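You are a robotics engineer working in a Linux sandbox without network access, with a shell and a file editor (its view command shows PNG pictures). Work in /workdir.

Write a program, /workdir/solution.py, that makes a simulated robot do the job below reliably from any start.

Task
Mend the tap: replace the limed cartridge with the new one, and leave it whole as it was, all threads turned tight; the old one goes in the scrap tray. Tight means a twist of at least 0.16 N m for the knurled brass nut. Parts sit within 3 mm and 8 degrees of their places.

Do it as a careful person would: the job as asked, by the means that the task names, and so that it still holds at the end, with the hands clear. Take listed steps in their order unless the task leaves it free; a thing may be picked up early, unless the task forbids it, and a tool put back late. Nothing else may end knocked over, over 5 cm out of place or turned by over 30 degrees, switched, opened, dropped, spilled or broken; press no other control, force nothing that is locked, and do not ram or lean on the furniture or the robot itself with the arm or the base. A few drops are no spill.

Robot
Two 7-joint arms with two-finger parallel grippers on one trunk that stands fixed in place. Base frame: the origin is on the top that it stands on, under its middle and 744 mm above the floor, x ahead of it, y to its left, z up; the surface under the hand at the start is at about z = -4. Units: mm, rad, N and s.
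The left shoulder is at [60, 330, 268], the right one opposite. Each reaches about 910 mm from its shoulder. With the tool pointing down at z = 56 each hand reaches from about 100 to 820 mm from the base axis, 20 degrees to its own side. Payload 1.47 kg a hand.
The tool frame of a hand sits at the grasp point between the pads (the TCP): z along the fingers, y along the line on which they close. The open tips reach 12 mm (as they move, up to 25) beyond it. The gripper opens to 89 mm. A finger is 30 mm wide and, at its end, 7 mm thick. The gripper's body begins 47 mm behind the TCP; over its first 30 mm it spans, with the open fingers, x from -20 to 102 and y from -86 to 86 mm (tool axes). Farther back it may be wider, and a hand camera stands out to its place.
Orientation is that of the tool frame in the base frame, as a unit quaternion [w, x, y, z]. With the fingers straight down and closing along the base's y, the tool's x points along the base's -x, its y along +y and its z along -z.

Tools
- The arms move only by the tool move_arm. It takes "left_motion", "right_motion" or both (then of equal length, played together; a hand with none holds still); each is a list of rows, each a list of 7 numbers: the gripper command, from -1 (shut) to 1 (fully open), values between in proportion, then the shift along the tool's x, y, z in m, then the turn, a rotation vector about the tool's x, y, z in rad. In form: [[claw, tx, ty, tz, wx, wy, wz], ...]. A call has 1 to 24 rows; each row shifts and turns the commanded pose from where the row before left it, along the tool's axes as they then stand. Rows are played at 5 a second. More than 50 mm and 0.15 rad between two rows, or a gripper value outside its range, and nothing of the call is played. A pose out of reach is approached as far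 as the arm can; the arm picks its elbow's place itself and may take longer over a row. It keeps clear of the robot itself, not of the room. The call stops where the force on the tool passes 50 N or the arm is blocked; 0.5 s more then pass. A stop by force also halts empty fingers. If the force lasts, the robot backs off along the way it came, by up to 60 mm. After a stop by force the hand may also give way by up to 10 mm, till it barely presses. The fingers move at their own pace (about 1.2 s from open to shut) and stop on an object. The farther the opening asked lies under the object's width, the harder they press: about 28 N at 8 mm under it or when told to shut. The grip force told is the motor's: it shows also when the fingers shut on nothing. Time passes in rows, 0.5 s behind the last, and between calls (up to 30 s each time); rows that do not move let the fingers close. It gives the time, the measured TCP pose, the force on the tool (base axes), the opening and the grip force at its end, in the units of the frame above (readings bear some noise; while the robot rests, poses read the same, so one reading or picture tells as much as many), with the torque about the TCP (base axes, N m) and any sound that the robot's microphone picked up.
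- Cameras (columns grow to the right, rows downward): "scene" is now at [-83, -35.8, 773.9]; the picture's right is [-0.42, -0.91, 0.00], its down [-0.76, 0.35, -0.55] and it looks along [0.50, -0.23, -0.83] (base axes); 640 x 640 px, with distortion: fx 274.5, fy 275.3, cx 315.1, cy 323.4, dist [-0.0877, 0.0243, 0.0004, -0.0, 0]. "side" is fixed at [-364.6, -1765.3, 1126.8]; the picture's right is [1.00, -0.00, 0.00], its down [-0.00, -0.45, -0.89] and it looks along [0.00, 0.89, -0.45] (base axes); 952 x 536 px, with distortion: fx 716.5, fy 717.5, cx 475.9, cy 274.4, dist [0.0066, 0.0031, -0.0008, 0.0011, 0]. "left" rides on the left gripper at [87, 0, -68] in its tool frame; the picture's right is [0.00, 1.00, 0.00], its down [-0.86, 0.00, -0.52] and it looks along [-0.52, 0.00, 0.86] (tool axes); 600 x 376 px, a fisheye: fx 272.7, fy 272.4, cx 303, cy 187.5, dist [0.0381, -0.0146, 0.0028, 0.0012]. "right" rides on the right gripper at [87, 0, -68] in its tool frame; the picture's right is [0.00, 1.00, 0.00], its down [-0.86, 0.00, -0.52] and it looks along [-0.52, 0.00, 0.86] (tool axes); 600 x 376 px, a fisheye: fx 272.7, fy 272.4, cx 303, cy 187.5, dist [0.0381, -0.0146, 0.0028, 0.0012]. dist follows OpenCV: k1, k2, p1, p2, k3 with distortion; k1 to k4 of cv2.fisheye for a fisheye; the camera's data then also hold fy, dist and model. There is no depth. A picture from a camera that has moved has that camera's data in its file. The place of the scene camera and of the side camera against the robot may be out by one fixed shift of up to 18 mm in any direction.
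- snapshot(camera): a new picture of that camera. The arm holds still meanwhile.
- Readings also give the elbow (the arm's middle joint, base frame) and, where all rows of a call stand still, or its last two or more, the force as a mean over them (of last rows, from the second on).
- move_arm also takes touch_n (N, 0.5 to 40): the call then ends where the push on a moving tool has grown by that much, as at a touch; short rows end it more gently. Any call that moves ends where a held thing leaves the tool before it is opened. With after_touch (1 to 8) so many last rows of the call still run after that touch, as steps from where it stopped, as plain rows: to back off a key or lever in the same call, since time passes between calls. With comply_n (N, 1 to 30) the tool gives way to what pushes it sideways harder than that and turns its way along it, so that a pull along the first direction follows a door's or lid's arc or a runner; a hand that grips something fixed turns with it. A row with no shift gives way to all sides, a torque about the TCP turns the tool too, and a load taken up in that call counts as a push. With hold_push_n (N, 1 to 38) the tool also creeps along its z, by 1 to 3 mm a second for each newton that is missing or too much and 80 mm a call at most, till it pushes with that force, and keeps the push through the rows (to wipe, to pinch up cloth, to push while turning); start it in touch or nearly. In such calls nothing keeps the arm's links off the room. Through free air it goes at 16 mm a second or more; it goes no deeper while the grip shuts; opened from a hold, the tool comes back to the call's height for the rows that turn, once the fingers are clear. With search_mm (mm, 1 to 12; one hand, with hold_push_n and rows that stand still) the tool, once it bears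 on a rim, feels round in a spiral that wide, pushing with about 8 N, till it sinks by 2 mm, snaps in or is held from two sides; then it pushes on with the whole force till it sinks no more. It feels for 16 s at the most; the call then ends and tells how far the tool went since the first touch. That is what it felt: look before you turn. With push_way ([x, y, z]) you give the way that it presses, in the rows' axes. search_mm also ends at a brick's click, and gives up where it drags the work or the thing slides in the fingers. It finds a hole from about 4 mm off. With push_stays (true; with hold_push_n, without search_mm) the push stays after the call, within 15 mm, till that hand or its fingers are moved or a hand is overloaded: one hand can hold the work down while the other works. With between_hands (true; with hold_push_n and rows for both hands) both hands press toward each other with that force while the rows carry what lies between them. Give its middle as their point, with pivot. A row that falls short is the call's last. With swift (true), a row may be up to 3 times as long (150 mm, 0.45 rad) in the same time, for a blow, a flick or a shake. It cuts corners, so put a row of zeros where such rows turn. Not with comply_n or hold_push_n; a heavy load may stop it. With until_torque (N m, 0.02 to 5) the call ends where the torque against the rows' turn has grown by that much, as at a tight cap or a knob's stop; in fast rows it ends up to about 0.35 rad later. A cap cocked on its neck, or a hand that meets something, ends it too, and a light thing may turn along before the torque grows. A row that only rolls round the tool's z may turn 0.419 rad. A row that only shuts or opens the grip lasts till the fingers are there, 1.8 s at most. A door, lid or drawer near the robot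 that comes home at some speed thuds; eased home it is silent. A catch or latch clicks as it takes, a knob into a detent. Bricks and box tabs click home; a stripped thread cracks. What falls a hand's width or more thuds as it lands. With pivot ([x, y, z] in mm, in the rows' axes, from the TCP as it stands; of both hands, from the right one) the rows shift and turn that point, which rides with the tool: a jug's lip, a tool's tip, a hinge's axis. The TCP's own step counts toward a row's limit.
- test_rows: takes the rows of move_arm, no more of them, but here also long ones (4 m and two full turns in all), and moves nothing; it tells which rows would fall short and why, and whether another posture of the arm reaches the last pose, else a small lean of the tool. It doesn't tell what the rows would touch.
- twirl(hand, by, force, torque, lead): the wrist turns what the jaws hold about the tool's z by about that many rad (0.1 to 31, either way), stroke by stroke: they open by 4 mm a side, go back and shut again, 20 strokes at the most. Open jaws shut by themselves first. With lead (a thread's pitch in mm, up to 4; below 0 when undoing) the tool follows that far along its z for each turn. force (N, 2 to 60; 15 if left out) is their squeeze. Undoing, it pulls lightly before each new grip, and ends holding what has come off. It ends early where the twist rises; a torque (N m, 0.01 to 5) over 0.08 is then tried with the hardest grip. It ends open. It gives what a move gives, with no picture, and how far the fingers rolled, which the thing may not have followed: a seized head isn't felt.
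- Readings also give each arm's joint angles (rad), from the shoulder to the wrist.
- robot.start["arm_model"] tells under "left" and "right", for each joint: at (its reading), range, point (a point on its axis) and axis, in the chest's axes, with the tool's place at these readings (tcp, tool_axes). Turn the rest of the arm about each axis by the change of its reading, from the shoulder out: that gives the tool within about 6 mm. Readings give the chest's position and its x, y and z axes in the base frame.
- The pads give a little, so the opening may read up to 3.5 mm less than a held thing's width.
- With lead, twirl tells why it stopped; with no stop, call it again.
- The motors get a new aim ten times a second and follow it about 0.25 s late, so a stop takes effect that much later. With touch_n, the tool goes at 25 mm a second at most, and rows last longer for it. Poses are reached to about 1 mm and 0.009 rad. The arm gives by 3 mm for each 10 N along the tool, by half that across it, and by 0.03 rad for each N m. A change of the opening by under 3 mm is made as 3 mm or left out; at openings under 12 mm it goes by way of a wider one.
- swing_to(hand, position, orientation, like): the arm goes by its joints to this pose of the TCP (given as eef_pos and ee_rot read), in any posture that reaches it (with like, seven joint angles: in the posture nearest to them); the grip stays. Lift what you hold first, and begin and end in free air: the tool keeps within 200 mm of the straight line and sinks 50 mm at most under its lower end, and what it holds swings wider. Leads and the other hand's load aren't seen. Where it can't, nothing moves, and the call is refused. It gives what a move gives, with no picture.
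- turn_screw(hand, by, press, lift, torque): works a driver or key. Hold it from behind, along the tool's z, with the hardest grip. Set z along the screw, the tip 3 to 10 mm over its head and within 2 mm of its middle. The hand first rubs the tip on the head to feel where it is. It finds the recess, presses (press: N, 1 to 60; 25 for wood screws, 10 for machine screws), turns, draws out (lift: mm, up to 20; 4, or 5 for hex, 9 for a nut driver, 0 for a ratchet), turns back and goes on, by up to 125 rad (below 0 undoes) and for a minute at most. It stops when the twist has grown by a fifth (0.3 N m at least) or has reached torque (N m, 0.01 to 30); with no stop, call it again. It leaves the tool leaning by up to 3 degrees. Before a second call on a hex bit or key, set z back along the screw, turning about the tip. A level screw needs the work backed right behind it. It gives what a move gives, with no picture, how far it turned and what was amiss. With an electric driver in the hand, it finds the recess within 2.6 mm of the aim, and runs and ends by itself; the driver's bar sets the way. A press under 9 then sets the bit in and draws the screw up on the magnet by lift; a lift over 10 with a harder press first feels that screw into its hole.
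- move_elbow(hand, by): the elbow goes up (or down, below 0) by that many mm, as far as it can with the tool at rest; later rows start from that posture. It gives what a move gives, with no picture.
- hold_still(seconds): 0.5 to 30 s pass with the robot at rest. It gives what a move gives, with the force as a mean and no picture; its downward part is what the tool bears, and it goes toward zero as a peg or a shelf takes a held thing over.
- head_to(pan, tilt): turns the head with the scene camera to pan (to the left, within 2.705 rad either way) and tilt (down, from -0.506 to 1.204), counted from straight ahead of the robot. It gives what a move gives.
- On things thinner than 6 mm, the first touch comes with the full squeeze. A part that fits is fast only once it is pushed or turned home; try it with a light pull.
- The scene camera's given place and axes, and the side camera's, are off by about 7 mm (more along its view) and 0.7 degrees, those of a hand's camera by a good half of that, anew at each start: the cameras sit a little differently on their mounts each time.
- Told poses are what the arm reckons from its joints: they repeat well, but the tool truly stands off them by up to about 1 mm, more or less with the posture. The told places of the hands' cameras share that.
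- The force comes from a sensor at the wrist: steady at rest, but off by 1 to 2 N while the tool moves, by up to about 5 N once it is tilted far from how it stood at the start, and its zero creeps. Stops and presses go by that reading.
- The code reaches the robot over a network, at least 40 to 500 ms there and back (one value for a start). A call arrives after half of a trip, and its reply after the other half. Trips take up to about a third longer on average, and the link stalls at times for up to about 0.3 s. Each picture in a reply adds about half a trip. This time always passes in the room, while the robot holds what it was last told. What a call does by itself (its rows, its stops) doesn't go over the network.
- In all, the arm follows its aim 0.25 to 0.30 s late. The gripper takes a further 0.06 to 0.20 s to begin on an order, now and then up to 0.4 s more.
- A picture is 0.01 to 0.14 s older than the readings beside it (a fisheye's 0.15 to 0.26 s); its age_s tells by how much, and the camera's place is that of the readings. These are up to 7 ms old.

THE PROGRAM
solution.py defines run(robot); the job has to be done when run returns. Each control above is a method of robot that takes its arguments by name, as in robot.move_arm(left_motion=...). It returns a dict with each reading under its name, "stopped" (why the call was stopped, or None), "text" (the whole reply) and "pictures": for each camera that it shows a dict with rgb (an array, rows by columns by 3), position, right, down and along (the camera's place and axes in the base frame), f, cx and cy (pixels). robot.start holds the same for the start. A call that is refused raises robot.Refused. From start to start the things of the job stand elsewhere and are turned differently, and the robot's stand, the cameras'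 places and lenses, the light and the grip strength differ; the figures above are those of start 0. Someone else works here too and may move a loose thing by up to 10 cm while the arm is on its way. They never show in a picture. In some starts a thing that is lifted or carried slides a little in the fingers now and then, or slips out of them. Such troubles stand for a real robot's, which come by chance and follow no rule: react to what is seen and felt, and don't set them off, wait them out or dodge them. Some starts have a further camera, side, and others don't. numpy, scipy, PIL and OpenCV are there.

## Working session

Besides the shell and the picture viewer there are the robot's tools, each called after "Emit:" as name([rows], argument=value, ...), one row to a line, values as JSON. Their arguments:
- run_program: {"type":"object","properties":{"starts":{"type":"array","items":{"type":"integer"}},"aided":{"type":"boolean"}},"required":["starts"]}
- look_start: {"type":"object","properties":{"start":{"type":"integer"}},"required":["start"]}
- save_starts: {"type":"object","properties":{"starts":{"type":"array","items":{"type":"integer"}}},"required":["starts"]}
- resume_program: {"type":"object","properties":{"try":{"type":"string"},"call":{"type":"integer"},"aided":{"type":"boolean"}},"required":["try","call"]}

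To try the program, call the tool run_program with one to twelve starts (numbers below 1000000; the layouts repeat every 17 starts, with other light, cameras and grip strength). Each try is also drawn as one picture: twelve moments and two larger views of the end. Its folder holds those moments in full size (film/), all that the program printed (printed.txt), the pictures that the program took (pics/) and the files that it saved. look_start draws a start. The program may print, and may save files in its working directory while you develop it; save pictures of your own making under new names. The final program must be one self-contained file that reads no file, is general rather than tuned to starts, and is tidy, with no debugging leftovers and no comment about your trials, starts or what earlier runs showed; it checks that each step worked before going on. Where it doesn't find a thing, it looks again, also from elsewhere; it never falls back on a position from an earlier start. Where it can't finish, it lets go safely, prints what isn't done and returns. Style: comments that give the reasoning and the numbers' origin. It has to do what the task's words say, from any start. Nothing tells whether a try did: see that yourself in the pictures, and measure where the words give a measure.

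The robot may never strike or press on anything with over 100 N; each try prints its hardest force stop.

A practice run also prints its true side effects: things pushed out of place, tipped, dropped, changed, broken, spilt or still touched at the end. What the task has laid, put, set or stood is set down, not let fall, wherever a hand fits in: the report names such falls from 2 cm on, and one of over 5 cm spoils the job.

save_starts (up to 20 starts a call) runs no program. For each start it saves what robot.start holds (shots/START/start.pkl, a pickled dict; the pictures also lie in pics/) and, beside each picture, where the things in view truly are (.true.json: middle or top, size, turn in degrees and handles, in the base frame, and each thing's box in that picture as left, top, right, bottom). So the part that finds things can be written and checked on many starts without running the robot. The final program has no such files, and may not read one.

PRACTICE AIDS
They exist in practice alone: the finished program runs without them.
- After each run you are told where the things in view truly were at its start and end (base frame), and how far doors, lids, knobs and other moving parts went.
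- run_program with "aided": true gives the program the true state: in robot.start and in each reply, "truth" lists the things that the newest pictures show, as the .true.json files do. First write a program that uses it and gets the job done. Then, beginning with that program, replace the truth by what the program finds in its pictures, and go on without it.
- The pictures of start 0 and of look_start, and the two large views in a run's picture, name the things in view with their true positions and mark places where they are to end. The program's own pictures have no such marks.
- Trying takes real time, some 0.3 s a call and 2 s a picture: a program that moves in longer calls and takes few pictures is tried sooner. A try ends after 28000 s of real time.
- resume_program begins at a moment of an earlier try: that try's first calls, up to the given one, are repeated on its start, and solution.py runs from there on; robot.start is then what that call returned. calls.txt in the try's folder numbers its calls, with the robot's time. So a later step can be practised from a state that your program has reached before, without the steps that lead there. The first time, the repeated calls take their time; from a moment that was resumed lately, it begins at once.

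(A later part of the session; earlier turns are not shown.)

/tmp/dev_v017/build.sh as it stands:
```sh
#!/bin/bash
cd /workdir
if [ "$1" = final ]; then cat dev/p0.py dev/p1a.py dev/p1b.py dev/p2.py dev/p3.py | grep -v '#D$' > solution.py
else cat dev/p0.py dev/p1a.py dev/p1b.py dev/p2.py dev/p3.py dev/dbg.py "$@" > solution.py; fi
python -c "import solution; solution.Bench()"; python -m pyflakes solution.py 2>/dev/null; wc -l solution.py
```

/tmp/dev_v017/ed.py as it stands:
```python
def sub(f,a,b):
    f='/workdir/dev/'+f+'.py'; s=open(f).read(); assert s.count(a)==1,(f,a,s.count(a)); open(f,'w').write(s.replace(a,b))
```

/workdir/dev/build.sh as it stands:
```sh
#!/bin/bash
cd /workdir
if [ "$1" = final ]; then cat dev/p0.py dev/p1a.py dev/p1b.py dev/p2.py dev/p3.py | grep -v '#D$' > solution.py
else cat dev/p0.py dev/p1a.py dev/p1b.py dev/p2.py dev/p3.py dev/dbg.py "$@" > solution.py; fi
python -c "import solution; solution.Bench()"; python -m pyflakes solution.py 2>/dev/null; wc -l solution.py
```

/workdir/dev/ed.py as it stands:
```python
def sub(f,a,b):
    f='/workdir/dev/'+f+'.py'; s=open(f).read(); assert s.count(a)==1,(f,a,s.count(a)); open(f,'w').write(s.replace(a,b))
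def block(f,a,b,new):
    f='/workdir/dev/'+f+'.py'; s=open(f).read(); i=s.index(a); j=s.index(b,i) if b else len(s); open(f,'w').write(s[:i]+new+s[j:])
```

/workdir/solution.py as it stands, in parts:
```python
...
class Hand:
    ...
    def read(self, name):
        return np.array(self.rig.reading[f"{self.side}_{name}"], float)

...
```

```bash
cd /workdir && for s in 109 5005 5022; do python dev/links.py 037_start$s left 594,323,126,5 | grep -o "gap [0-9]*" | sort -k2 -n | head -1; done; cat dev/p2.py
```

```text
gap 176
gap 138
gap 177
# ---------------------------------------------------------------- the bench

STEM_TOP = 138.4     # the highest point of the tap without its lever
LEAFLET = 150.0      # its foot is at least this far behind the tap, just beyond the board
WAYS = np.vstack([circle(1), UP])
LEANS = np.vstack([circle(angle)[::6] for angle in np.arange(0, 1.25, 0.05)])   # as rotation vectors


def best_first(entries):
    return sorted(entries, key=lambda entry: -entry[0])


def bounds(points):
    """A convex block around points and under them, as how far they reach along each of WAYS."""
    return (points @ WAYS.T).max(axis=0)


def righting(up, load, hand, goal=0.0, most=1.25):
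    """The lean of the tool that brings its load's tilt nearest to a goal, and the angle then lacking.

    All is in the tool's axes. The hand has to stay over the load's lowest point: barely at the tips,
    and by more farther back, where its shape is known less well.
    """
    vectors = np.vstack([LEANS, np.cross(UP, up)])
    vectors = vectors[norm(vectors, axis=1) < most + 0.01]
    verticals = -turn(vectors)[:, 2]
    lacking = abs(np.arccos(np.clip(verticals @ up, -1, 1)) - goal)
    heights = verticals @ load.T
    margins = 0.12 * (hand[:, 2].max() - hand[:, 2])
    spare = (verticals @ hand.T - margins).min(axis=1) - heights.min(axis=1)
    on_end = np.ptp(heights, axis=1) > np.ptp(load @ up) + 28   # so a lever would fall from high up
    best = np.argmin(lacking + 0.1 * norm(vectors, axis=1) - np.minimum(spare, 0) + 2 * on_end)
    return turn(vectors[best]), lacking[best]


class Bench:
    """Where things are, and where that leaves room for the hand.

    Merits of places and poses count in mm of room; the other terms weigh a wish against that.
    """

    def __init__(self):
        self.tap = None       # the tap's axis at the board's top
        self.facing = None    # heading from the spout's mouth to the tap and on to the leaflet
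        self.bare = []        # views from before any part came off the tap
        self.used = []        # places chosen before for setting a part down
        upright, on_side, inverted = (turn([angle, 0, 0]) for angle in (0, np.pi / 2, np.pi))
        any_way = [upright, on_side, inverted]
        # A loose lever tips till the end of its arm bears.
        tipped = [lean(0, 0.23), upright, lean(0, 0.11) @ on_side, lean(0, 0.11) @ on_side.T, inverted]
        # The shapes are a little smaller than the parts where those have rounded edges.
        lever = Shape([(circle(15.5), 0, 24.5), (oblong(10, 74, 7.7), 14.5, 23.5)])
        cover = Shape([(circle(26.5), 0, 42)], [(10, 44), (24, 0)])
        nut = Shape([(circle(22.5), 0, 35.5)], [(9.5, 35.5), (18.5, 0)])
        ring = Shape([(circle(14.5), 0, 11)], [(9, 11), (9, 0)])
        cartridge = Shape([(circle(15), 0, 34), (circle(9), 34, 54), (circle(5), 54, 78)], tinted_to=54)
        self.lever = Thing("lever", lever, "black", tipped, 16, 25,
                           width=32, tips=2.5, seat=119.5, meets=STEM_TOP, push=44)
        self.cover = Thing("cover", cover, "chrome", any_way, 28, 44,
                           width=56, tips=10, seat=70, meets=109, straddle=28, push=36)
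        self.nut = Thing("nut", nut, "brass", any_way, 23.5, 36,
                         width=47, tips=5, seat=73, meets=105, straddle=28)
        self.ring = Thing("ring", ring, "red", any_way[:2], 14.5, 11,
                          width=29, tips=1.2, seat=94, meets=114, straddle=22, push=5)
        self.limed = Thing("limed cartridge", cartridge, "lime", any_way[:2], 15, 78.4,
                           width=30, tips=15, seat=60, meets=84)
        self.new = Thing("new cartridge", cartridge, "blue", any_way[:2], 15, 78.4,
                         width=18, tips=35.5, seat=60, meets=84, push=25)
        self.tray = Thing("scrap tray", Shape([(oblong(-54, 54, 54), 0, 25)]), "red", [upright], 55, 25)
        self.things = [self.lever, self.cover, self.nut, self.ring, self.limed, self.new, self.tray]

    @property
    def axes(self):
        return turn(UP * self.facing)

    def place(self, local):
        """The point that lies so far behind the tap, to its left and over the board."""
        return self.tap + np.asarray(local) @ self.axes.T

    def local(self, points):
        return (points - self.tap) @ self.axes

    def on_tap(self, point):
        return norm(flat(point - self.tap)) < 30 and point[2] > self.tap[2] + 50

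    def on_mat(self, points):
        return np.all(abs(self.local(points)[:, :2] - [TAP_OFF, 0]) < MAT[::-1] + 3)

    def in_tray(self, points):
        return abs((points - self.tray.at) @ self.tray.axes)[..., :2].max(axis=-1) < self.tray.radius + 1

    def floor(self, points, thing):
        """Height of what a thing would lie on at these points: table, board, tap plate or tray."""
        back, left, _ = self.local(points).T
        # A thing on the table has its middle well outside the board, so 8 mm are allowed for error.
        height = np.where((abs(left) < 308) & (abs(back - TAP_OFF) < 138), 0, -12)
        height = self.tap[2] + np.where(np.maximum(abs(back), abs(left)) < 52, 8, height)
        if thing is self.tray or self.tray.at is None:
            return height
        return np.where(self.in_tray(points), self.tray.at[2] + 4, height)

    # ------------------------------------------------------------ room for the hand

    def blocks(self, skip):
        """All that stands about, but for one thing."""
        solids = [circle(80) + [60, y, 330] for y in (-330, 330)] + [circle(70) + UP * 900]   # the robot
        solids += map(self.place, (circle(29) + UP * 84,                 # the tap's body
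                                   oblong(-102, 0, 12) + UP * 62,        # its spout
                                   oblong(-50, 50, 50) + UP * 8,         # its plate
                                   circle(15) + [-25, 260, 14]))         # a small block on the board
        solids += [self.place(oblong(-15, 15, 15) + stop) for stop in oblong(-45, 45, 45) + UP * 8]
        solids += [thing.points for thing in self.things if thing is not skip and thing.at is not None]
        return np.array([bounds(points) for points in solids])

    def depth(self, points):
        """How far behind the tap the foot of the leaning leaflet has to be to leave room for points."""
        back, _, up = self.local(points).T
        return np.minimum(back - 0.45 * up, 405 - up).max()   # over its top, 255 mm high, anything fits

    def room(self, points, blocks, leaflet=LEAFLET):
        """Least distance of points from blocks and from the leaflet."""
        from_blocks = ((points @ WAYS.T)[:, None] - blocks).max(axis=2).min()
        return min(from_blocks, 0.9 * (leaflet - self.depth(points)))

    def grip_room(self, part, foot, yaws):
        """The room that the hand has, at each of these yaws, for gripping a part that stands at a place."""
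        points, blocks = hand_points(part.gape), self.blocks(part)
        return np.array([self.room(foot + UP * part.hold + points @ down(yaw).T, blocks) for yaw in yaws])

    def lies_free(self, thing, points, gap):
        """Whether a thing at these points is on the mat, and so near nothing that it might lean on it."""
        return self.on_mat(points) and self.room(points, self.blocks(thing)) > gap

    def free_places(self, hand, other):
        """Places on the mat where a hand could set its load down, each with its merit, the best first."""
        blocks, places = self.blocks(hand.load), []
        for local in product(range(-80, 101, 20), range(-240, 241, 20), [0]):
            place = self.place(local)
            free = self.room(place[None], blocks) - hand.load.radius
            if NEAR + 10 < hand.span(place) < FAR - 20 and free > 20:
                # A part that may topple or roll needs mat around it; and the other arm needs room.
                edge = MAT[1] - abs(local[0] - TAP_OFF)
                cramp = max(0, 270 - other.span(place), 270 - norm(flat(other.pos - place)))
                if self.local(hand.shoulder)[0] > LEAFLET:   # stretched out, the arm would be low over it
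                    cramp = max(cramp, hand.span(place) - (FAR - 100))
                again = sum(norm(place - old) < 30 for old in self.used)
                places.append((0.5 * min(free, 55) + 0.15 * min(edge, 70) - 0.03 * norm(local)
                               - 0.5 * cramp - 10 * again, place))
        return best_first(places)

    def parking_poses(self, hand, other):
        """Poses of the tool that set its load on the mat, the best first: upright, or else on its side."""
        part, load = hand.load, hand.load_points()
        up, fingers = hand.grasp[1] @ part.rests[0][2], closing_points(hand.opening)
        blocks, places = self.blocks(part), self.free_places(hand, other)

        def rated(some_places, leaning, on_side):
            for merit, place in some_places:
                yaws = hand.yaws(place)
                merit += 15 * np.mean(self.grip_room(part, place, yaws) > 15)
                for yaw in yaws:
                    axes = down(yaw) @ leaning
                    pos = hand.pos_to_set(place, axes)
                    points = pos + load @ axes.T
                    room = min(self.room(pos + fingers @ axes.T, blocks), self.room(points, blocks) - 10)
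                    if room > 0 and self.on_mat(points) and hand.suits(pos, axes):
                        # The next grip stands it up if the hand camera can be raised over its top end.
                        then = down(heading(-axes @ up), 0.4)
                        ready = (on_side and hand.suits(pos, then)
                                 and self.room(pos + fingers @ then.T, blocks) > 0)
                        turning = abs(wrap(yaw - yaw_of(hand.axes)))
                        yield merit + min(room, 30) + 20 * ready - 3 * turning, pos, axes

        for goal, most in product((0, np.pi / 2), (1.25, 0.7, 0.35)):
            leaning, lacking = righting(up, load, fingers, goal, most)
            if goal or lacking < part.steady(hand.opening):
                for first in range(0, len(places), 25):   # in lots, as the first mostly does
                    for pose in best_first(rated(places[first:first + 25], leaning, goal > 0)):
                        yield pose[1:]

    def rescue_grips(self, hand, part):
        """Ways to grip a part that lies anyhow: the point, the part's width there, the yaws that suit."""
        top, either_way = part.axes[:, 2], np.array([0, np.pi])
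        # High on the part, so that the fingers' corners are off the mat when it stands again.
        point = part.at + top * min(0.62 * part.height, 25)
        if part is not self.lever:
            if abs(top[2]) > 0.99:
                return [(point, 2 * part.radius, hand.yaws(point)[::2])]
            along = heading(top) + either_way
            # What has rolled up against something can still be taken by its ends.
            by_ends = [(part.middle, part.height, along + np.pi / 2)] if abs(top[2]) < 0.2 else []
            return [(point, 2 * part.radius, along)] + by_ends
        along = part.way + either_way
        arm = [part.at + part.axes @ [reach, 0, 19] for reach in (62, 40)]   # 15 mm wide and 9 mm thick
        if abs(top[2]) < 0.5:
            # Held by the flats of its arm, it lets the hand lean farthest.
            return [(end + UP * 2, 9, along) for end in arm] + [(part.middle, part.height, along)]
        by_hub = [(point, part.width, np.r_[along, along - 0.4, along + 0.4])]
        # On its back it has to be turned about its arm.
        across = [(part.at, part.width, along + np.pi / 2)] if top[2] < 0 else []
        return by_hub + [(end, 15, along) for end in arm] + across

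    def grip_flaws(self, part, point, width, pos, axes):
        """What speaks against a grip: that it is shallow or skew, or can't stand the part up."""
        shallow = max((point - pos) @ axes[:, 2] - tip_reach(width) + 10, 0)
        skew = np.arcsin(min(abs(axes[:, 1] @ part.axes[:, 2]), 1))
        flaws = 0.6 * shallow + (width + 30) * min(skew, np.pi / 2 - skew)
        if part is self.limed:   # it may lie in the tray
            return flaws
        up = part.axes @ part.rests[0][2] @ axes
        _, lacking = righting(up, (part.points - pos) @ axes, closing_points(width))
        return flaws + 8 * lacking + 8 * (lacking > part.steady(width) - 0.06)

    def rescue_poses(self, hand, part):
        """Poses of the tool for those grips, each with its width, the best first.

        Leaning one way now and the other way to set the part down, the hand gives it a quarter turn.
        """
        blocks, points, poses = self.blocks(part), part.points, []
        leaflet = max(LEAFLET, self.depth(points))
        if points[:, 2].min() < self.tap[2] - 4:   # it reaches down to the table, so the board is in the way
            blocks = np.vstack([blocks, bounds(self.place(oblong(TAP_OFF - 130, TAP_OFF + 130, 300)))])
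        for point, width, yaws in self.rescue_grips(hand, part):
            fingers = closing_points(width)
            for yaw, pitch, roll, aside, rise in product(
                    yaws, (-0.4, -0.2, 0, 0.4, 0.8), (0, -0.3, 0.3), (0, -7, 7), (0, 4)):
                axes = down(yaw, pitch) @ turn([roll, 0, 0])
                pos = point + axes @ [aside, 0, 10 - tip_reach(width)]
                # The tips stay over what the part lies on, and over a lever's arm that runs under them.
                along, across, _ = abs((points - point) @ down(yaw)).T
                under = max([points[:, 2].min(), *points[(along < 20) & (across > width / 2 + 3), 2]])
                too_low = max(under + 1.5 - pos[2] - (fingers @ axes[2]).min(), 0)
                pos += axes[:, 2] / axes[2, 2] * (too_low + rise)
                room = self.room(pos + fingers @ axes.T, blocks, leaflet)
                # Hand and blocks are modelled a few mm too large, and a touch stops the hand.
                if room > -8 and hand.suits(pos, axes):
                    strain = np.abs([pitch, roll, aside, hand.twist(pos, axes)]) @ [3, 15, 0.3, 0.3]
                    flaws = self.grip_flaws(part, point, width, pos, axes)
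                    poses.append((min(room, 6) + 3 * min(room, 0) - strain - flaws, pos, axes, width))
        return [pose[1:] for pose in best_first(poses)]

    # ------------------------------------------------------------ what the pictures show

    def tap_solids(self):
        return [self.place(np.vstack([outline + UP * low, outline + UP * high])) for outline, low, high
                in ((circle(28), 8, 114), (circle(6), 114, STEM_TOP), (oblong(-100, 0, 11), 30, 60))]

    def spot(self, views, thing, rest, place, reach, swing=np.pi):
        """The likeliest pose (likeness, foot, axes) of a loose thing that lies so near a place."""
        for view in views:
            view.hide(self.tap_solids())
        round_from_above = thing not in (self.lever, self.tray) and abs(rest[2, 2]) > 0.9
        return fit(views, thing, rest, place, reach, 0 if round_from_above else swing, self.floor)

    def spot_on_tap(self, views, part, reach=3.0):
        """The likeliest pose of a part that is straight on the tap, anywhere on its way down it."""
        for view in views:
            view.hide([])
        middle = self.tap + UP * (part.seat + part.meets) / 2 + part.shape.middle
        return fit(views, part, np.eye(3), middle, reach, np.pi if part is self.lever else 0,
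                   play=(part.meets - part.seat) / 2 + 7)

    def sighting(self, views, thing, around):
        """The likeliest pose of a thing anywhere in the views, however it may lie."""
        def weigh(merit, foot, axes):
            # What looked the same before the part came off is something else.
            if thing not in (self.new, self.tray):
                merit -= max(likeness(self.bare, thing, foot[None], axes[None])[0] - 0.2, 0)
            # So are the leaflet's drawings.
            return merit - (self.local(foot)[0] > LEAFLET + 60), foot, axes

        for view in views + self.bare:
            view.hide(self.tap_solids())
        guesses = product(thing.rests, patches(views, thing, flat(around) + UP * self.tap[2]))
        reach = max(16.0, thing.height / 3)   # a cartridge's colour is at one end of it
        lying = best_first(weigh(*self.spot(views, thing, *guess, reach)) for guess in guesses)[0]
        if thing is self.tray:
            return lying
        (_, foot, axes), middle, askew = lying, thing.shape.middle, []
        if not self.lies_free(thing, foot + thing.shape.points @ axes.T, 8):
            askew.append(weigh(*fit(views, thing, axes, foot + axes @ middle, 5, 0.2, play=14, tilt=0.6)))
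        straight = self.spot_on_tap(views, thing)
        # It may also be cocked on the stem, or wedged in the neck.
        for rest, reach in ((np.eye(3), 10), (thing.rests[-1], 25)):
            perch = self.tap + UP * (thing.meets + 10 + abs(rest[2] @ middle))
            askew.append(fit(views, thing, rest, perch, reach, np.pi, play=30, tilt=0.6))
        # With more freedom any pose fits a little better, so one that is askew has to be clearly better.
        return best_first([lying, straight] + [(merit - 0.07, *pose) for merit, *pose in askew])[0]

    def is_bare(self, view, points):
        """Whether the mat is still bare under those of the points that hang low over it."""
        view.hide(self.tap_solids() + [thing.points for thing in self.things if thing.at is not None])
        local = self.local(points)
        back, left, up = local.T
        on_green = ((abs(back - TAP_OFF) < MAT[1] - 6) & (abs(left) < 240)
                    & (np.maximum(abs(back), abs(left)) > 70))
        pixels = view.project(self.place(flat(local[on_green & (up < 80)])))
        return np.sum(view.shows(pixels) & ~is_mat(view.sample(pixels))) < 4
```

```bash
cd /workdir && dev/build.sh final && awk 'length>109' solution.py | head; grep -n "say(\|seen(\|#D\|UNW\|truth\|open(" solution.py; grep -n "print(" solution.py; md5sum solution.py; cp solution.py dev/final_a.py
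```

```text
1585 solution.py
        """With the upper arm upright, the first joint can take over the third's turn while the tool rests."""
534:    def edges_seen(self, view, feet, axes):
606:        pose, pixels, out, outline = thing.shape.edges_seen(view, feet, axes)
1531:                print(f"Trying again: {trouble}.")
1541:            print(f"Going on although {trouble}.")
1572:        print(f"Stopped: {trouble}.")
1583:        print("Not done:", ", ".join(undone))
1585:        print("The tap is mended and whole, and the limed cartridge is in the scrap tray.")
f0e71517f159c3e82a255dd240285e3f  solution.py
```

```bash
cd /workdir && python - <<'E'
exec(open('dev/ed.py').read())
sub('p0','"""With the upper arm upright, the first joint can take over the third\'s turn while the tool rests."""','"""With the upper arm upright, the first joint takes over the third\'s turn while the tool rests."""')
E
dev/build.sh final && awk 'length>109' solution.py | head; cp solution.py dev/final_a.py; md5sum solution.py; cat dev/p1a.py dev/p1b.py
```

```text
1585 solution.py
754a9cda4da2a41a1cac8b0602fbb688  solution.py
# ---------------------------------------------------------------- cameras and the board

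MAT = np.array([297.0, 127.0])   # half length and half width of the board's green mat
TAP_OFF = 10.0                   # the tap's nest is this far from the mat's middle, spoutward


class View:
    """A picture with its camera, and the solids in front that hide part of it."""

    def __init__(self, picture, mount=np.zeros(6), in_front=()):
        self.picture, self.in_front = picture, in_front
        self.rgb = cv2.GaussianBlur(np.float32(picture["rgb"]), (0, 0), 0.7)
        # The greenest fiftieth of a picture is mat. More red in it than 0.74 of its green is a colour cast.
        red, green, _ = np.moveaxis(cv2.blur(self.rgb, (7, 7)) + 8, -1, 0)
        self.rgb[..., 0] *= np.clip(0.74 / np.percentile(red / green, 2), 0.82, 1)
        self.tints = {}
        self.remount(mount)
        self.hide([])

    def remount(self, mount):
        """Correct the told pose by a turn and a shift, both in the camera's own axes."""
        told = np.array([self.picture[name] for name in ("right", "down", "along")], float).T
        self.axes = told @ turn(mount[:3])
        self.pos = np.array(self.picture["position"], float) + told @ mount[3:]

    def project(self, points):
        lens, k = self.picture, self.picture["dist"]
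        local = (points - self.pos) @ self.axes
        radius = norm(local[..., :2], axis=-1) + 1e-9
        angle = np.arctan2(radius, local[..., 2])
        if lens["model"] == "fisheye":
            bent = angle * np.polyval([*k[3::-1], 1], angle ** 2)
        else:
            bent = np.tan(np.minimum(angle, 1.2))
            bent = bent * np.polyval([k[4], k[1], k[0], 1], bent ** 2)
        focal, centre = [lens["f"], lens["fy"]], [lens["cx"], lens["cy"]]
        return local[..., :2] * (bent / radius)[..., None] * focal + centre

    def hide(self, solids):
        """Mark what can't be seen: outside the round field, behind the hand and behind these."""
        rows, columns = self.rgb.shape[:2]
        clear = np.zeros((rows, columns), np.float32)
        cv2.circle(clear, (columns // 2, rows // 2), columns // 2, 1, -1)
        for points in (*self.in_front, *solids):
            cv2.fillConvexPoly(clear, cv2.convexHull(np.int32(self.project(points))), 0)
        self.field = cv2.erode(clear, np.ones((9, 9)), borderValue=0)

    def shows(self, pixels):
        return self.sample(pixels, self.field) > 0.5

    def tint(self, name):
        if name not in self.tints:
            self.tints[name] = tint_map(self.rgb, name)
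        return self.tints[name]

    def sample(self, pixels, image=None):
        """Values of the picture, or of an image made from it, at pixels; 0 outside."""
        image = self.rgb if image is None else image
        spots = np.float32(pixels).reshape(-1, 2)
        rows = np.resize(spots, (len(spots) // 1024 + 1, 1024, 2))   # remap wants a short grid
        values = cv2.remap(image, rows, None, cv2.INTER_LINEAR).reshape(-1, *image.shape[2:])
        return values[:len(spots)].reshape(pixels.shape[:-1] + image.shape[2:])


def is_mat(rgb):
    """The mat is a dark green in any light: more green than red, and not blue."""
    red, green, blue = np.moveaxis(rgb, -1, 0)
    return (green > 1.1 * red + 2) & (green > 0.82 * blue) & (green < 175) & (red < 130)


def find_mat(views):
    """How well, where and how turned the mat's outline fits a map of the green on the table."""
    cell = 6.0
    ahead = np.array([400.0, 0.0, 7.0])   # amid the arms' reach, a board's thickness over the table
    ticks = np.arange(-110, 111) * cell
    size = tuple(int(2 * half / cell) for half in MAT)
    wider = tuple(cells + 10 for cells in size)
    best = (-1.0, None, None)
    for facing in np.arange(0, np.pi, 0.035):
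        grid = ahead + ticks[:, None, None] * level(facing) + ticks[:, None] * level(facing + np.pi / 2)
        green = np.float32(np.any([is_mat(view.sample(view.project(grid))) for view in views], axis=0))
        inside, with_rim = (cv2.boxFilter(green, -1, box, normalize=False, borderType=cv2.BORDER_CONSTANT)
                            for box in (size, wider))
        merit = (inside - 2 * (with_rim - inside)) / np.prod(size)
        if merit.max() > best[0]:
            best = (merit.max(), grid[np.unravel_index(merit.argmax(), merit.shape)], facing)
    return best


def mat_rim(middle, facing):
    """Points along the mat's rim, and the way out from each."""
    back, left = level(facing), level(facing + np.pi / 2)
    rim = [(middle + sign * out * depth + along * run, sign * out)
           for sign in (-1, 1)
           for out, depth, along, half in ((back, MAT[1], left, MAT[0]), (left, MAT[0], back, MAT[1]))
           for run in np.arange(8 - half, half - 4, 8)]
    return map(np.array, zip(*rim))


def peak_offset(values, index):
    """Where between its samples each row of values peaks, by a parabola through three."""
    rows, index = np.arange(len(values)), np.clip(index, 1, values.shape[1] - 2)
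    before, peak, after = (values[rows, index + step] for step in (-1, 0, 1))
    return index + np.clip((after - before) / (2 * (2 * peak - before - after) + 1e-6), -1, 1)


def rim_edges(view, points, outward, reach):
    """Look across the mat's expected rim for the step from green to brighter wood."""
    pixels = view.project(points)
    along = view.project(points + np.cross(outward, UP)) - pixels
    normal = along[:, ::-1] * [1, -1] / norm(along, axis=1, keepdims=True)
    normal *= np.sign(np.sum(normal * (view.project(points + outward) - pixels), axis=1, keepdims=True))
    steps = np.arange(-reach - 4, reach + 5)
    line = view.sample(pixels[:, None] + steps[:, None] * normal[:, None])
    green, red = is_mat(line), line[..., 0]
    rise = red[:, 5:-3] - red[:, 3:-5]
    edge = (green[:, :-8] & green[:, 1:-7] & ~green[:, 6:-2] & ~green[:, 8:]
            & (rise > 10) & (rise >= np.roll(rise, -1, axis=1)) & (red[:, 5:-3] > 1.5 * red[:, :-8]))
    # Blur lets the bright side of an edge eat about 0.4 px into the dark one.
    offset = peak_offset(rise, edge.argmax(axis=1)) - reach + 0.4
    return edge.any(axis=1), pixels + offset[:, None] * normal, normal


def calibrate(views, middle, facing):
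    """Fit the mat's pose, but for its height, and the hand camera's mount to the rim in several views.

    Returns the mat's middle and heading, the mount, and how many rim points fit to half a pixel.
    """
    guess = np.array([*np.zeros(6), *middle[:2], facing])
    # How far each may be off: the mount by the data sheet, the mat by the first look at it.
    spread = np.array([0.01] * 3 + [5.0] * 3 + [30, 30, 0.1])

    def rim(state):
        for view in views:
            view.remount(state[:6])
        return mat_rim(np.array([*state[6:8], middle[2]]), state[8])

    def misses(state, edges, reach):
        points, _ = rim(state)
        gaps = np.concatenate([np.sum((view.project(points) - pixels) * normal, axis=1)[seen]
                               for view, (seen, pixels, normal) in zip(views, edges)])
        # The arc tangent keeps edges that aren't the rim from pulling.
        return np.r_[np.arctan(4 * gaps / reach), (state - guess) / spread]

    state = guess
    for reach in (30, 16, 8, 4, 3):
        points, outward = rim(state)
        edges = [rim_edges(view, points, outward, reach) for view in views]
        state = least_squares(misses, state, x_scale=spread, args=(edges, reach)).x
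    fitted = np.sum(abs(misses(state, edges, 4)) < np.arctan(0.5))
    return np.array([*state[6:8], middle[2]]), state[8], state[:6], fitted


# ---------------------------------------------------------------- finding things

def ramp(value, none, full):
    return np.clip((value - none) / (full - none), 0, 1)


def tint_map(rgb, tint):
    """How well, from 0 to 1, each pixel fits a colour. Ratios of channels outlast light and shade."""
    red, green, blue = np.moveaxis(np.log((rgb + 8) / 84), -1, 0)   # the mat's green is about 0
    warm, cold = red - green, blue - green                          # the mat's are -0.3 and -0.05
    return np.float32(np.prod({
        "red": [ramp(warm, 0.45, 0.75)],
        "blue": [ramp(cold, 0.12, 0.3), ramp(cold - warm, 0.4, 0.7)],
        "brass": [ramp(cold, -0.25, -0.6), ramp(warm, -0.2, -0.05), ramp(warm, 0.8, 0.55)],
        "black": [ramp(warm - 0.3 * green, -0.2, -0.03), ramp(green, 0.35, -0.1), ramp(warm, 0.5, 0.3)],
        "chrome": [ramp(np.maximum(warm, 0.3 * green - 0.3), -0.2, -0.1), ramp(warm, 0.25, 0.12),
                   ramp(abs(cold), 0.4, 0.25), ramp(green, -0.8, -0.4)],
        "lime": [ramp(warm, -0.15, -0.02), ramp(warm, 0.8, 0.5), ramp(green, -0.7, -0.3)],
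    }[tint], axis=0))


def circle(radius):
    return level(np.arange(24) * np.pi / 12) * radius


def oblong(start, end, half_width):
    return np.array([[start, -half_width, 0], [end, -half_width, 0],
                     [end, half_width, 0], [start, half_width, 0]], float)


class Shape:
    """The edges of a thing made of upright prisms (outline, low, high), with holes (radius, height).

    An edge is kept as points, each with its direction and the two faces that meet there.
    """

    def __init__(self, prisms, holes=(), tinted_to=np.inf):
        edges, self.solids = [], []

        def add(start, end, face, other_face, out):
            count = max(round(norm(end - start) / 6), 1)
            edges.extend((start + (end - start) * (step + 0.5) / count, end - start, face, other_face, out)
                         for step in range(count))

        for outline, low, high in prisms:
            ends = np.roll(outline, -1, axis=0)
            walls = unit(np.cross(ends - outline, UP))
            limits = np.r_[np.sum(walls * outline, axis=1), high, -low]
            self.solids.append((np.vstack([walls, UP, -UP]), limits))
            for start, end, wall, last_wall in zip(outline, ends, walls, np.roll(walls, 1, axis=0)):
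                add(start + UP * low, end + UP * low, wall, -UP, wall - UP)
                add(start + UP * high, end + UP * high, wall, UP, wall + UP)
                add(start + UP * low, start + UP * high, wall, last_wall, wall + last_wall)
        for radius, height in holes:
            face, rim = (UP if height else -UP), circle(radius)
            for start, end in zip(rim, np.roll(rim, -1, axis=0)):
                add(start + UP * height, end + UP * height, face, 0 * face, -start)
        self.points, self.along, self.face, self.other_face, self.out = map(np.array, zip(*edges))
        self.sharp = np.sum(self.face * self.other_face, axis=1) < 0.5
        self.tinted = self.points[:, 2] <= tinted_to
        self.middle = UP * self.points[:, 2].max() / 2

    def edges_seen(self, view, feet, axes):
        """The edge points that show at each pose: its number, pixel, way out, and if on the outline."""
        eye = np.einsum("nij,ni->nj", axes, view.pos - feet)
        one, other = (eye @ face.T > np.sum(face * self.points, axis=1)
                      for face in (self.face, self.other_face))
        pose, edge = np.nonzero((one != other) | (one & self.sharp))
        out = unit(np.cross(self.along[edge], eye[pose] - self.points[edge]))
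        out *= np.sign(np.sum(out * self.out[edge], axis=1, keepdims=True))
        # Where one prism stands before or behind another, a ray just beside the edge hits the thing.
        for normals, limits in self.solids if len(self.solids) > 1 else ():
            beside = self.points[edge] + 1.5 * out
            pace = (eye[pose] - beside) @ normals.T + 1e-9
            crossing = (limits - beside @ normals.T) / pace
            enters, leaves = np.where(pace < 0, crossing, -9), np.where(pace > 0, crossing, 9)
            free = enters.max(axis=1) > leaves.min(axis=1)
            pose, edge, out = pose[free], edge[free], out[free]
        pixels, beside = (view.project(feet[pose] + np.einsum("nij,nj->ni", axes[pose], points))
                          for points in (self.points[edge], self.points[edge] + out))
        return pose, pixels, unit(beside - pixels), (one != other)[pose, edge] & self.tinted[edge]


@dataclass(eq=False)
class Thing:
    """The tray or a part of the tap, as measured. Its own heights count from its foot."""
    name: str
    shape: Shape
    tint: str
    rests: list          # the ways in which it can lie, but for its heading; the proper one first
    radius: float
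    height: float
    width: float = 0     # across the place where it is gripped
    tips: float = 0      # height of the fingertips in that grip
    seat: float = 0      # height of its foot on the whole tap
    meets: float = 0     # height of its foot where it first has to fit closely
    straddle: float = 0  # opening at which the fingertips bear on its top and miss the stem
    push: float = 0      # force that it may take to go home
    at: np.ndarray = None                                         # where its foot was last known to be
    axes: np.ndarray = field(default_factory=lambda: np.eye(3))   # z up its axis, x along an arm

    @property
    def hold(self):
        """Height of the TCP over the foot in the grip."""
        return self.tips + tip_reach(self.width)

    @property
    def gape(self):
        return self.width + GAPE

    @property
    def way(self):
        return heading(self.axes[:, 0])

    @property
    def middle(self):
        return self.at + self.axes @ self.shape.middle

    @property
    def points(self):
        return self.at + self.shape.points @ self.axes.T

    def steady(self, opening):
        """The tilt up to which its weight is over its foot; none if it is held by foot and top."""
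        return 0 if abs(opening - self.height) < 3 else min(2.2 * self.radius / self.height, 0.75)


def likeness(views, thing, feet, axes, blur=1.0):
    """How well a thing at each pose explains the pictures: about 0.1 where it isn't, 0.6 where it is.

    Half is for contrast across its edges, half for its colour being inside its outline and not outside.
    """
    sums = np.zeros((2, 3, len(feet)))
    for view in views:
        pose, pixels, out, outline = thing.shape.edges_seen(view, feet, axes)
        step = norm(view.sample(pixels - out * blur) - view.sample(pixels + out * blur), axis=1)
        inside, outside = (view.sample(pixels + out * side * (blur + 1.5), view.tint(thing.tint))
                           for side in (-1, 1))
        seen = view.shows(pixels)
        # A step of 25 grey levels, well over the pictures' grain, counts half.
        cues = (step / (step + 25), np.ones(len(pose))), (inside - outside, outline)
        sums += [[np.bincount(pose, edges * weights, len(feet)) for weights in (value * seen, seen, 1)]
                 for value, edges in cues]
    # Hidden edges don't count against a pose so long as half of them show.
    return np.mean(sums[:, 0] / np.maximum(sums[:, 1], 0.5 * sums[:, 2]), axis=0)


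def fit(views, thing, rest, middle, reach, swing, floor=None, play=0.0, tilt=0.0):
    """The likeliest pose near a guess, as (likeness, foot, axes), by ever closer random tries.

    Its middle may be off by reach and its heading by swing. It lies on a floor, turned like
    rest; or its height may be off by play, and it may lean by tilt.
    """
    shape, dice = thing.shape, np.random.default_rng(0)
    rise = -((shape.points - shape.middle) @ rest[2]).min()
    spread = np.array([reach, reach, play, tilt, tilt, swing])
    brood = max(10 * (np.count_nonzero(spread) - 2), 5)
    tries = [*middle, 0, 0, 0] + dice.uniform(-1, 1, (40 * brood, 6)) * spread
    for scatter in (5, 4, 3, 2.2, 1.5, 1, 0.6, 0.4, 0.2, 0):
        tries[:, 2] = (floor(tries[:, :3], thing) + rise if floor else
                       np.clip(tries[:, 2], middle[2] - play, middle[2] + play))
        axes = turn(flat(tries[:, 3:])) @ turn(tries[:, 3:] * UP) @ rest
        feet = tries[:, :3] - axes @ shape.middle
        merit = likeness(views, thing, feet, axes, 1 + 0.4 * scatter)
        best = tries[np.argsort(-merit)[:10]]
        steps = dice.normal(size=(10 * brood, 6)) * np.minimum(
            spread, np.array([1, 1, 1, 0.04, 0.04, 0.08 * scatter]) * scatter)
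        # Half of the tries keep their heading, so that a good one isn't lost while the place is sought.
        steps[::2, 5] *= 0.1
        tries = np.vstack([best, np.repeat(best, brood, axis=0) + steps])
    return merit.max(), feet[merit.argmax()], axes[merit.argmax()]


def patches(views, thing, around, count=6):
    """The places within 280 mm of a point where the pictures agree best on the thing's colour."""
    cell = 4.0
    ticks = np.arange(-70, 71) * cell
    height = 0.7 * min(thing.height, 2 * thing.radius)   # inside it, however it lies
    grid = around + UP * height + ticks[:, None, None] * [1, 0, 0] + ticks[:, None] * [0, 1, 0]
    seen = [view.shows(view.project(grid)) for view in views]
    colour = [view.sample(view.project(grid), view.tint(thing.tint)) for view in views]
    colour = np.sum(np.multiply(colour, seen), axis=0) / np.maximum(np.sum(seen, axis=0), len(views) / 2)
    size = int(2 * thing.radius / cell) | 1
    merit = cv2.blur(colour, (size, size)) - cv2.blur(colour, (2 * size + 1, 2 * size + 1))
    for _ in range(count):
        place = grid[np.unravel_index(merit.argmax(), merit.shape)]
        merit[norm(grid - place, axis=2) < thing.radius + 15] = 0
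        yield place
        if merit.max() < 0.05:
            break
```

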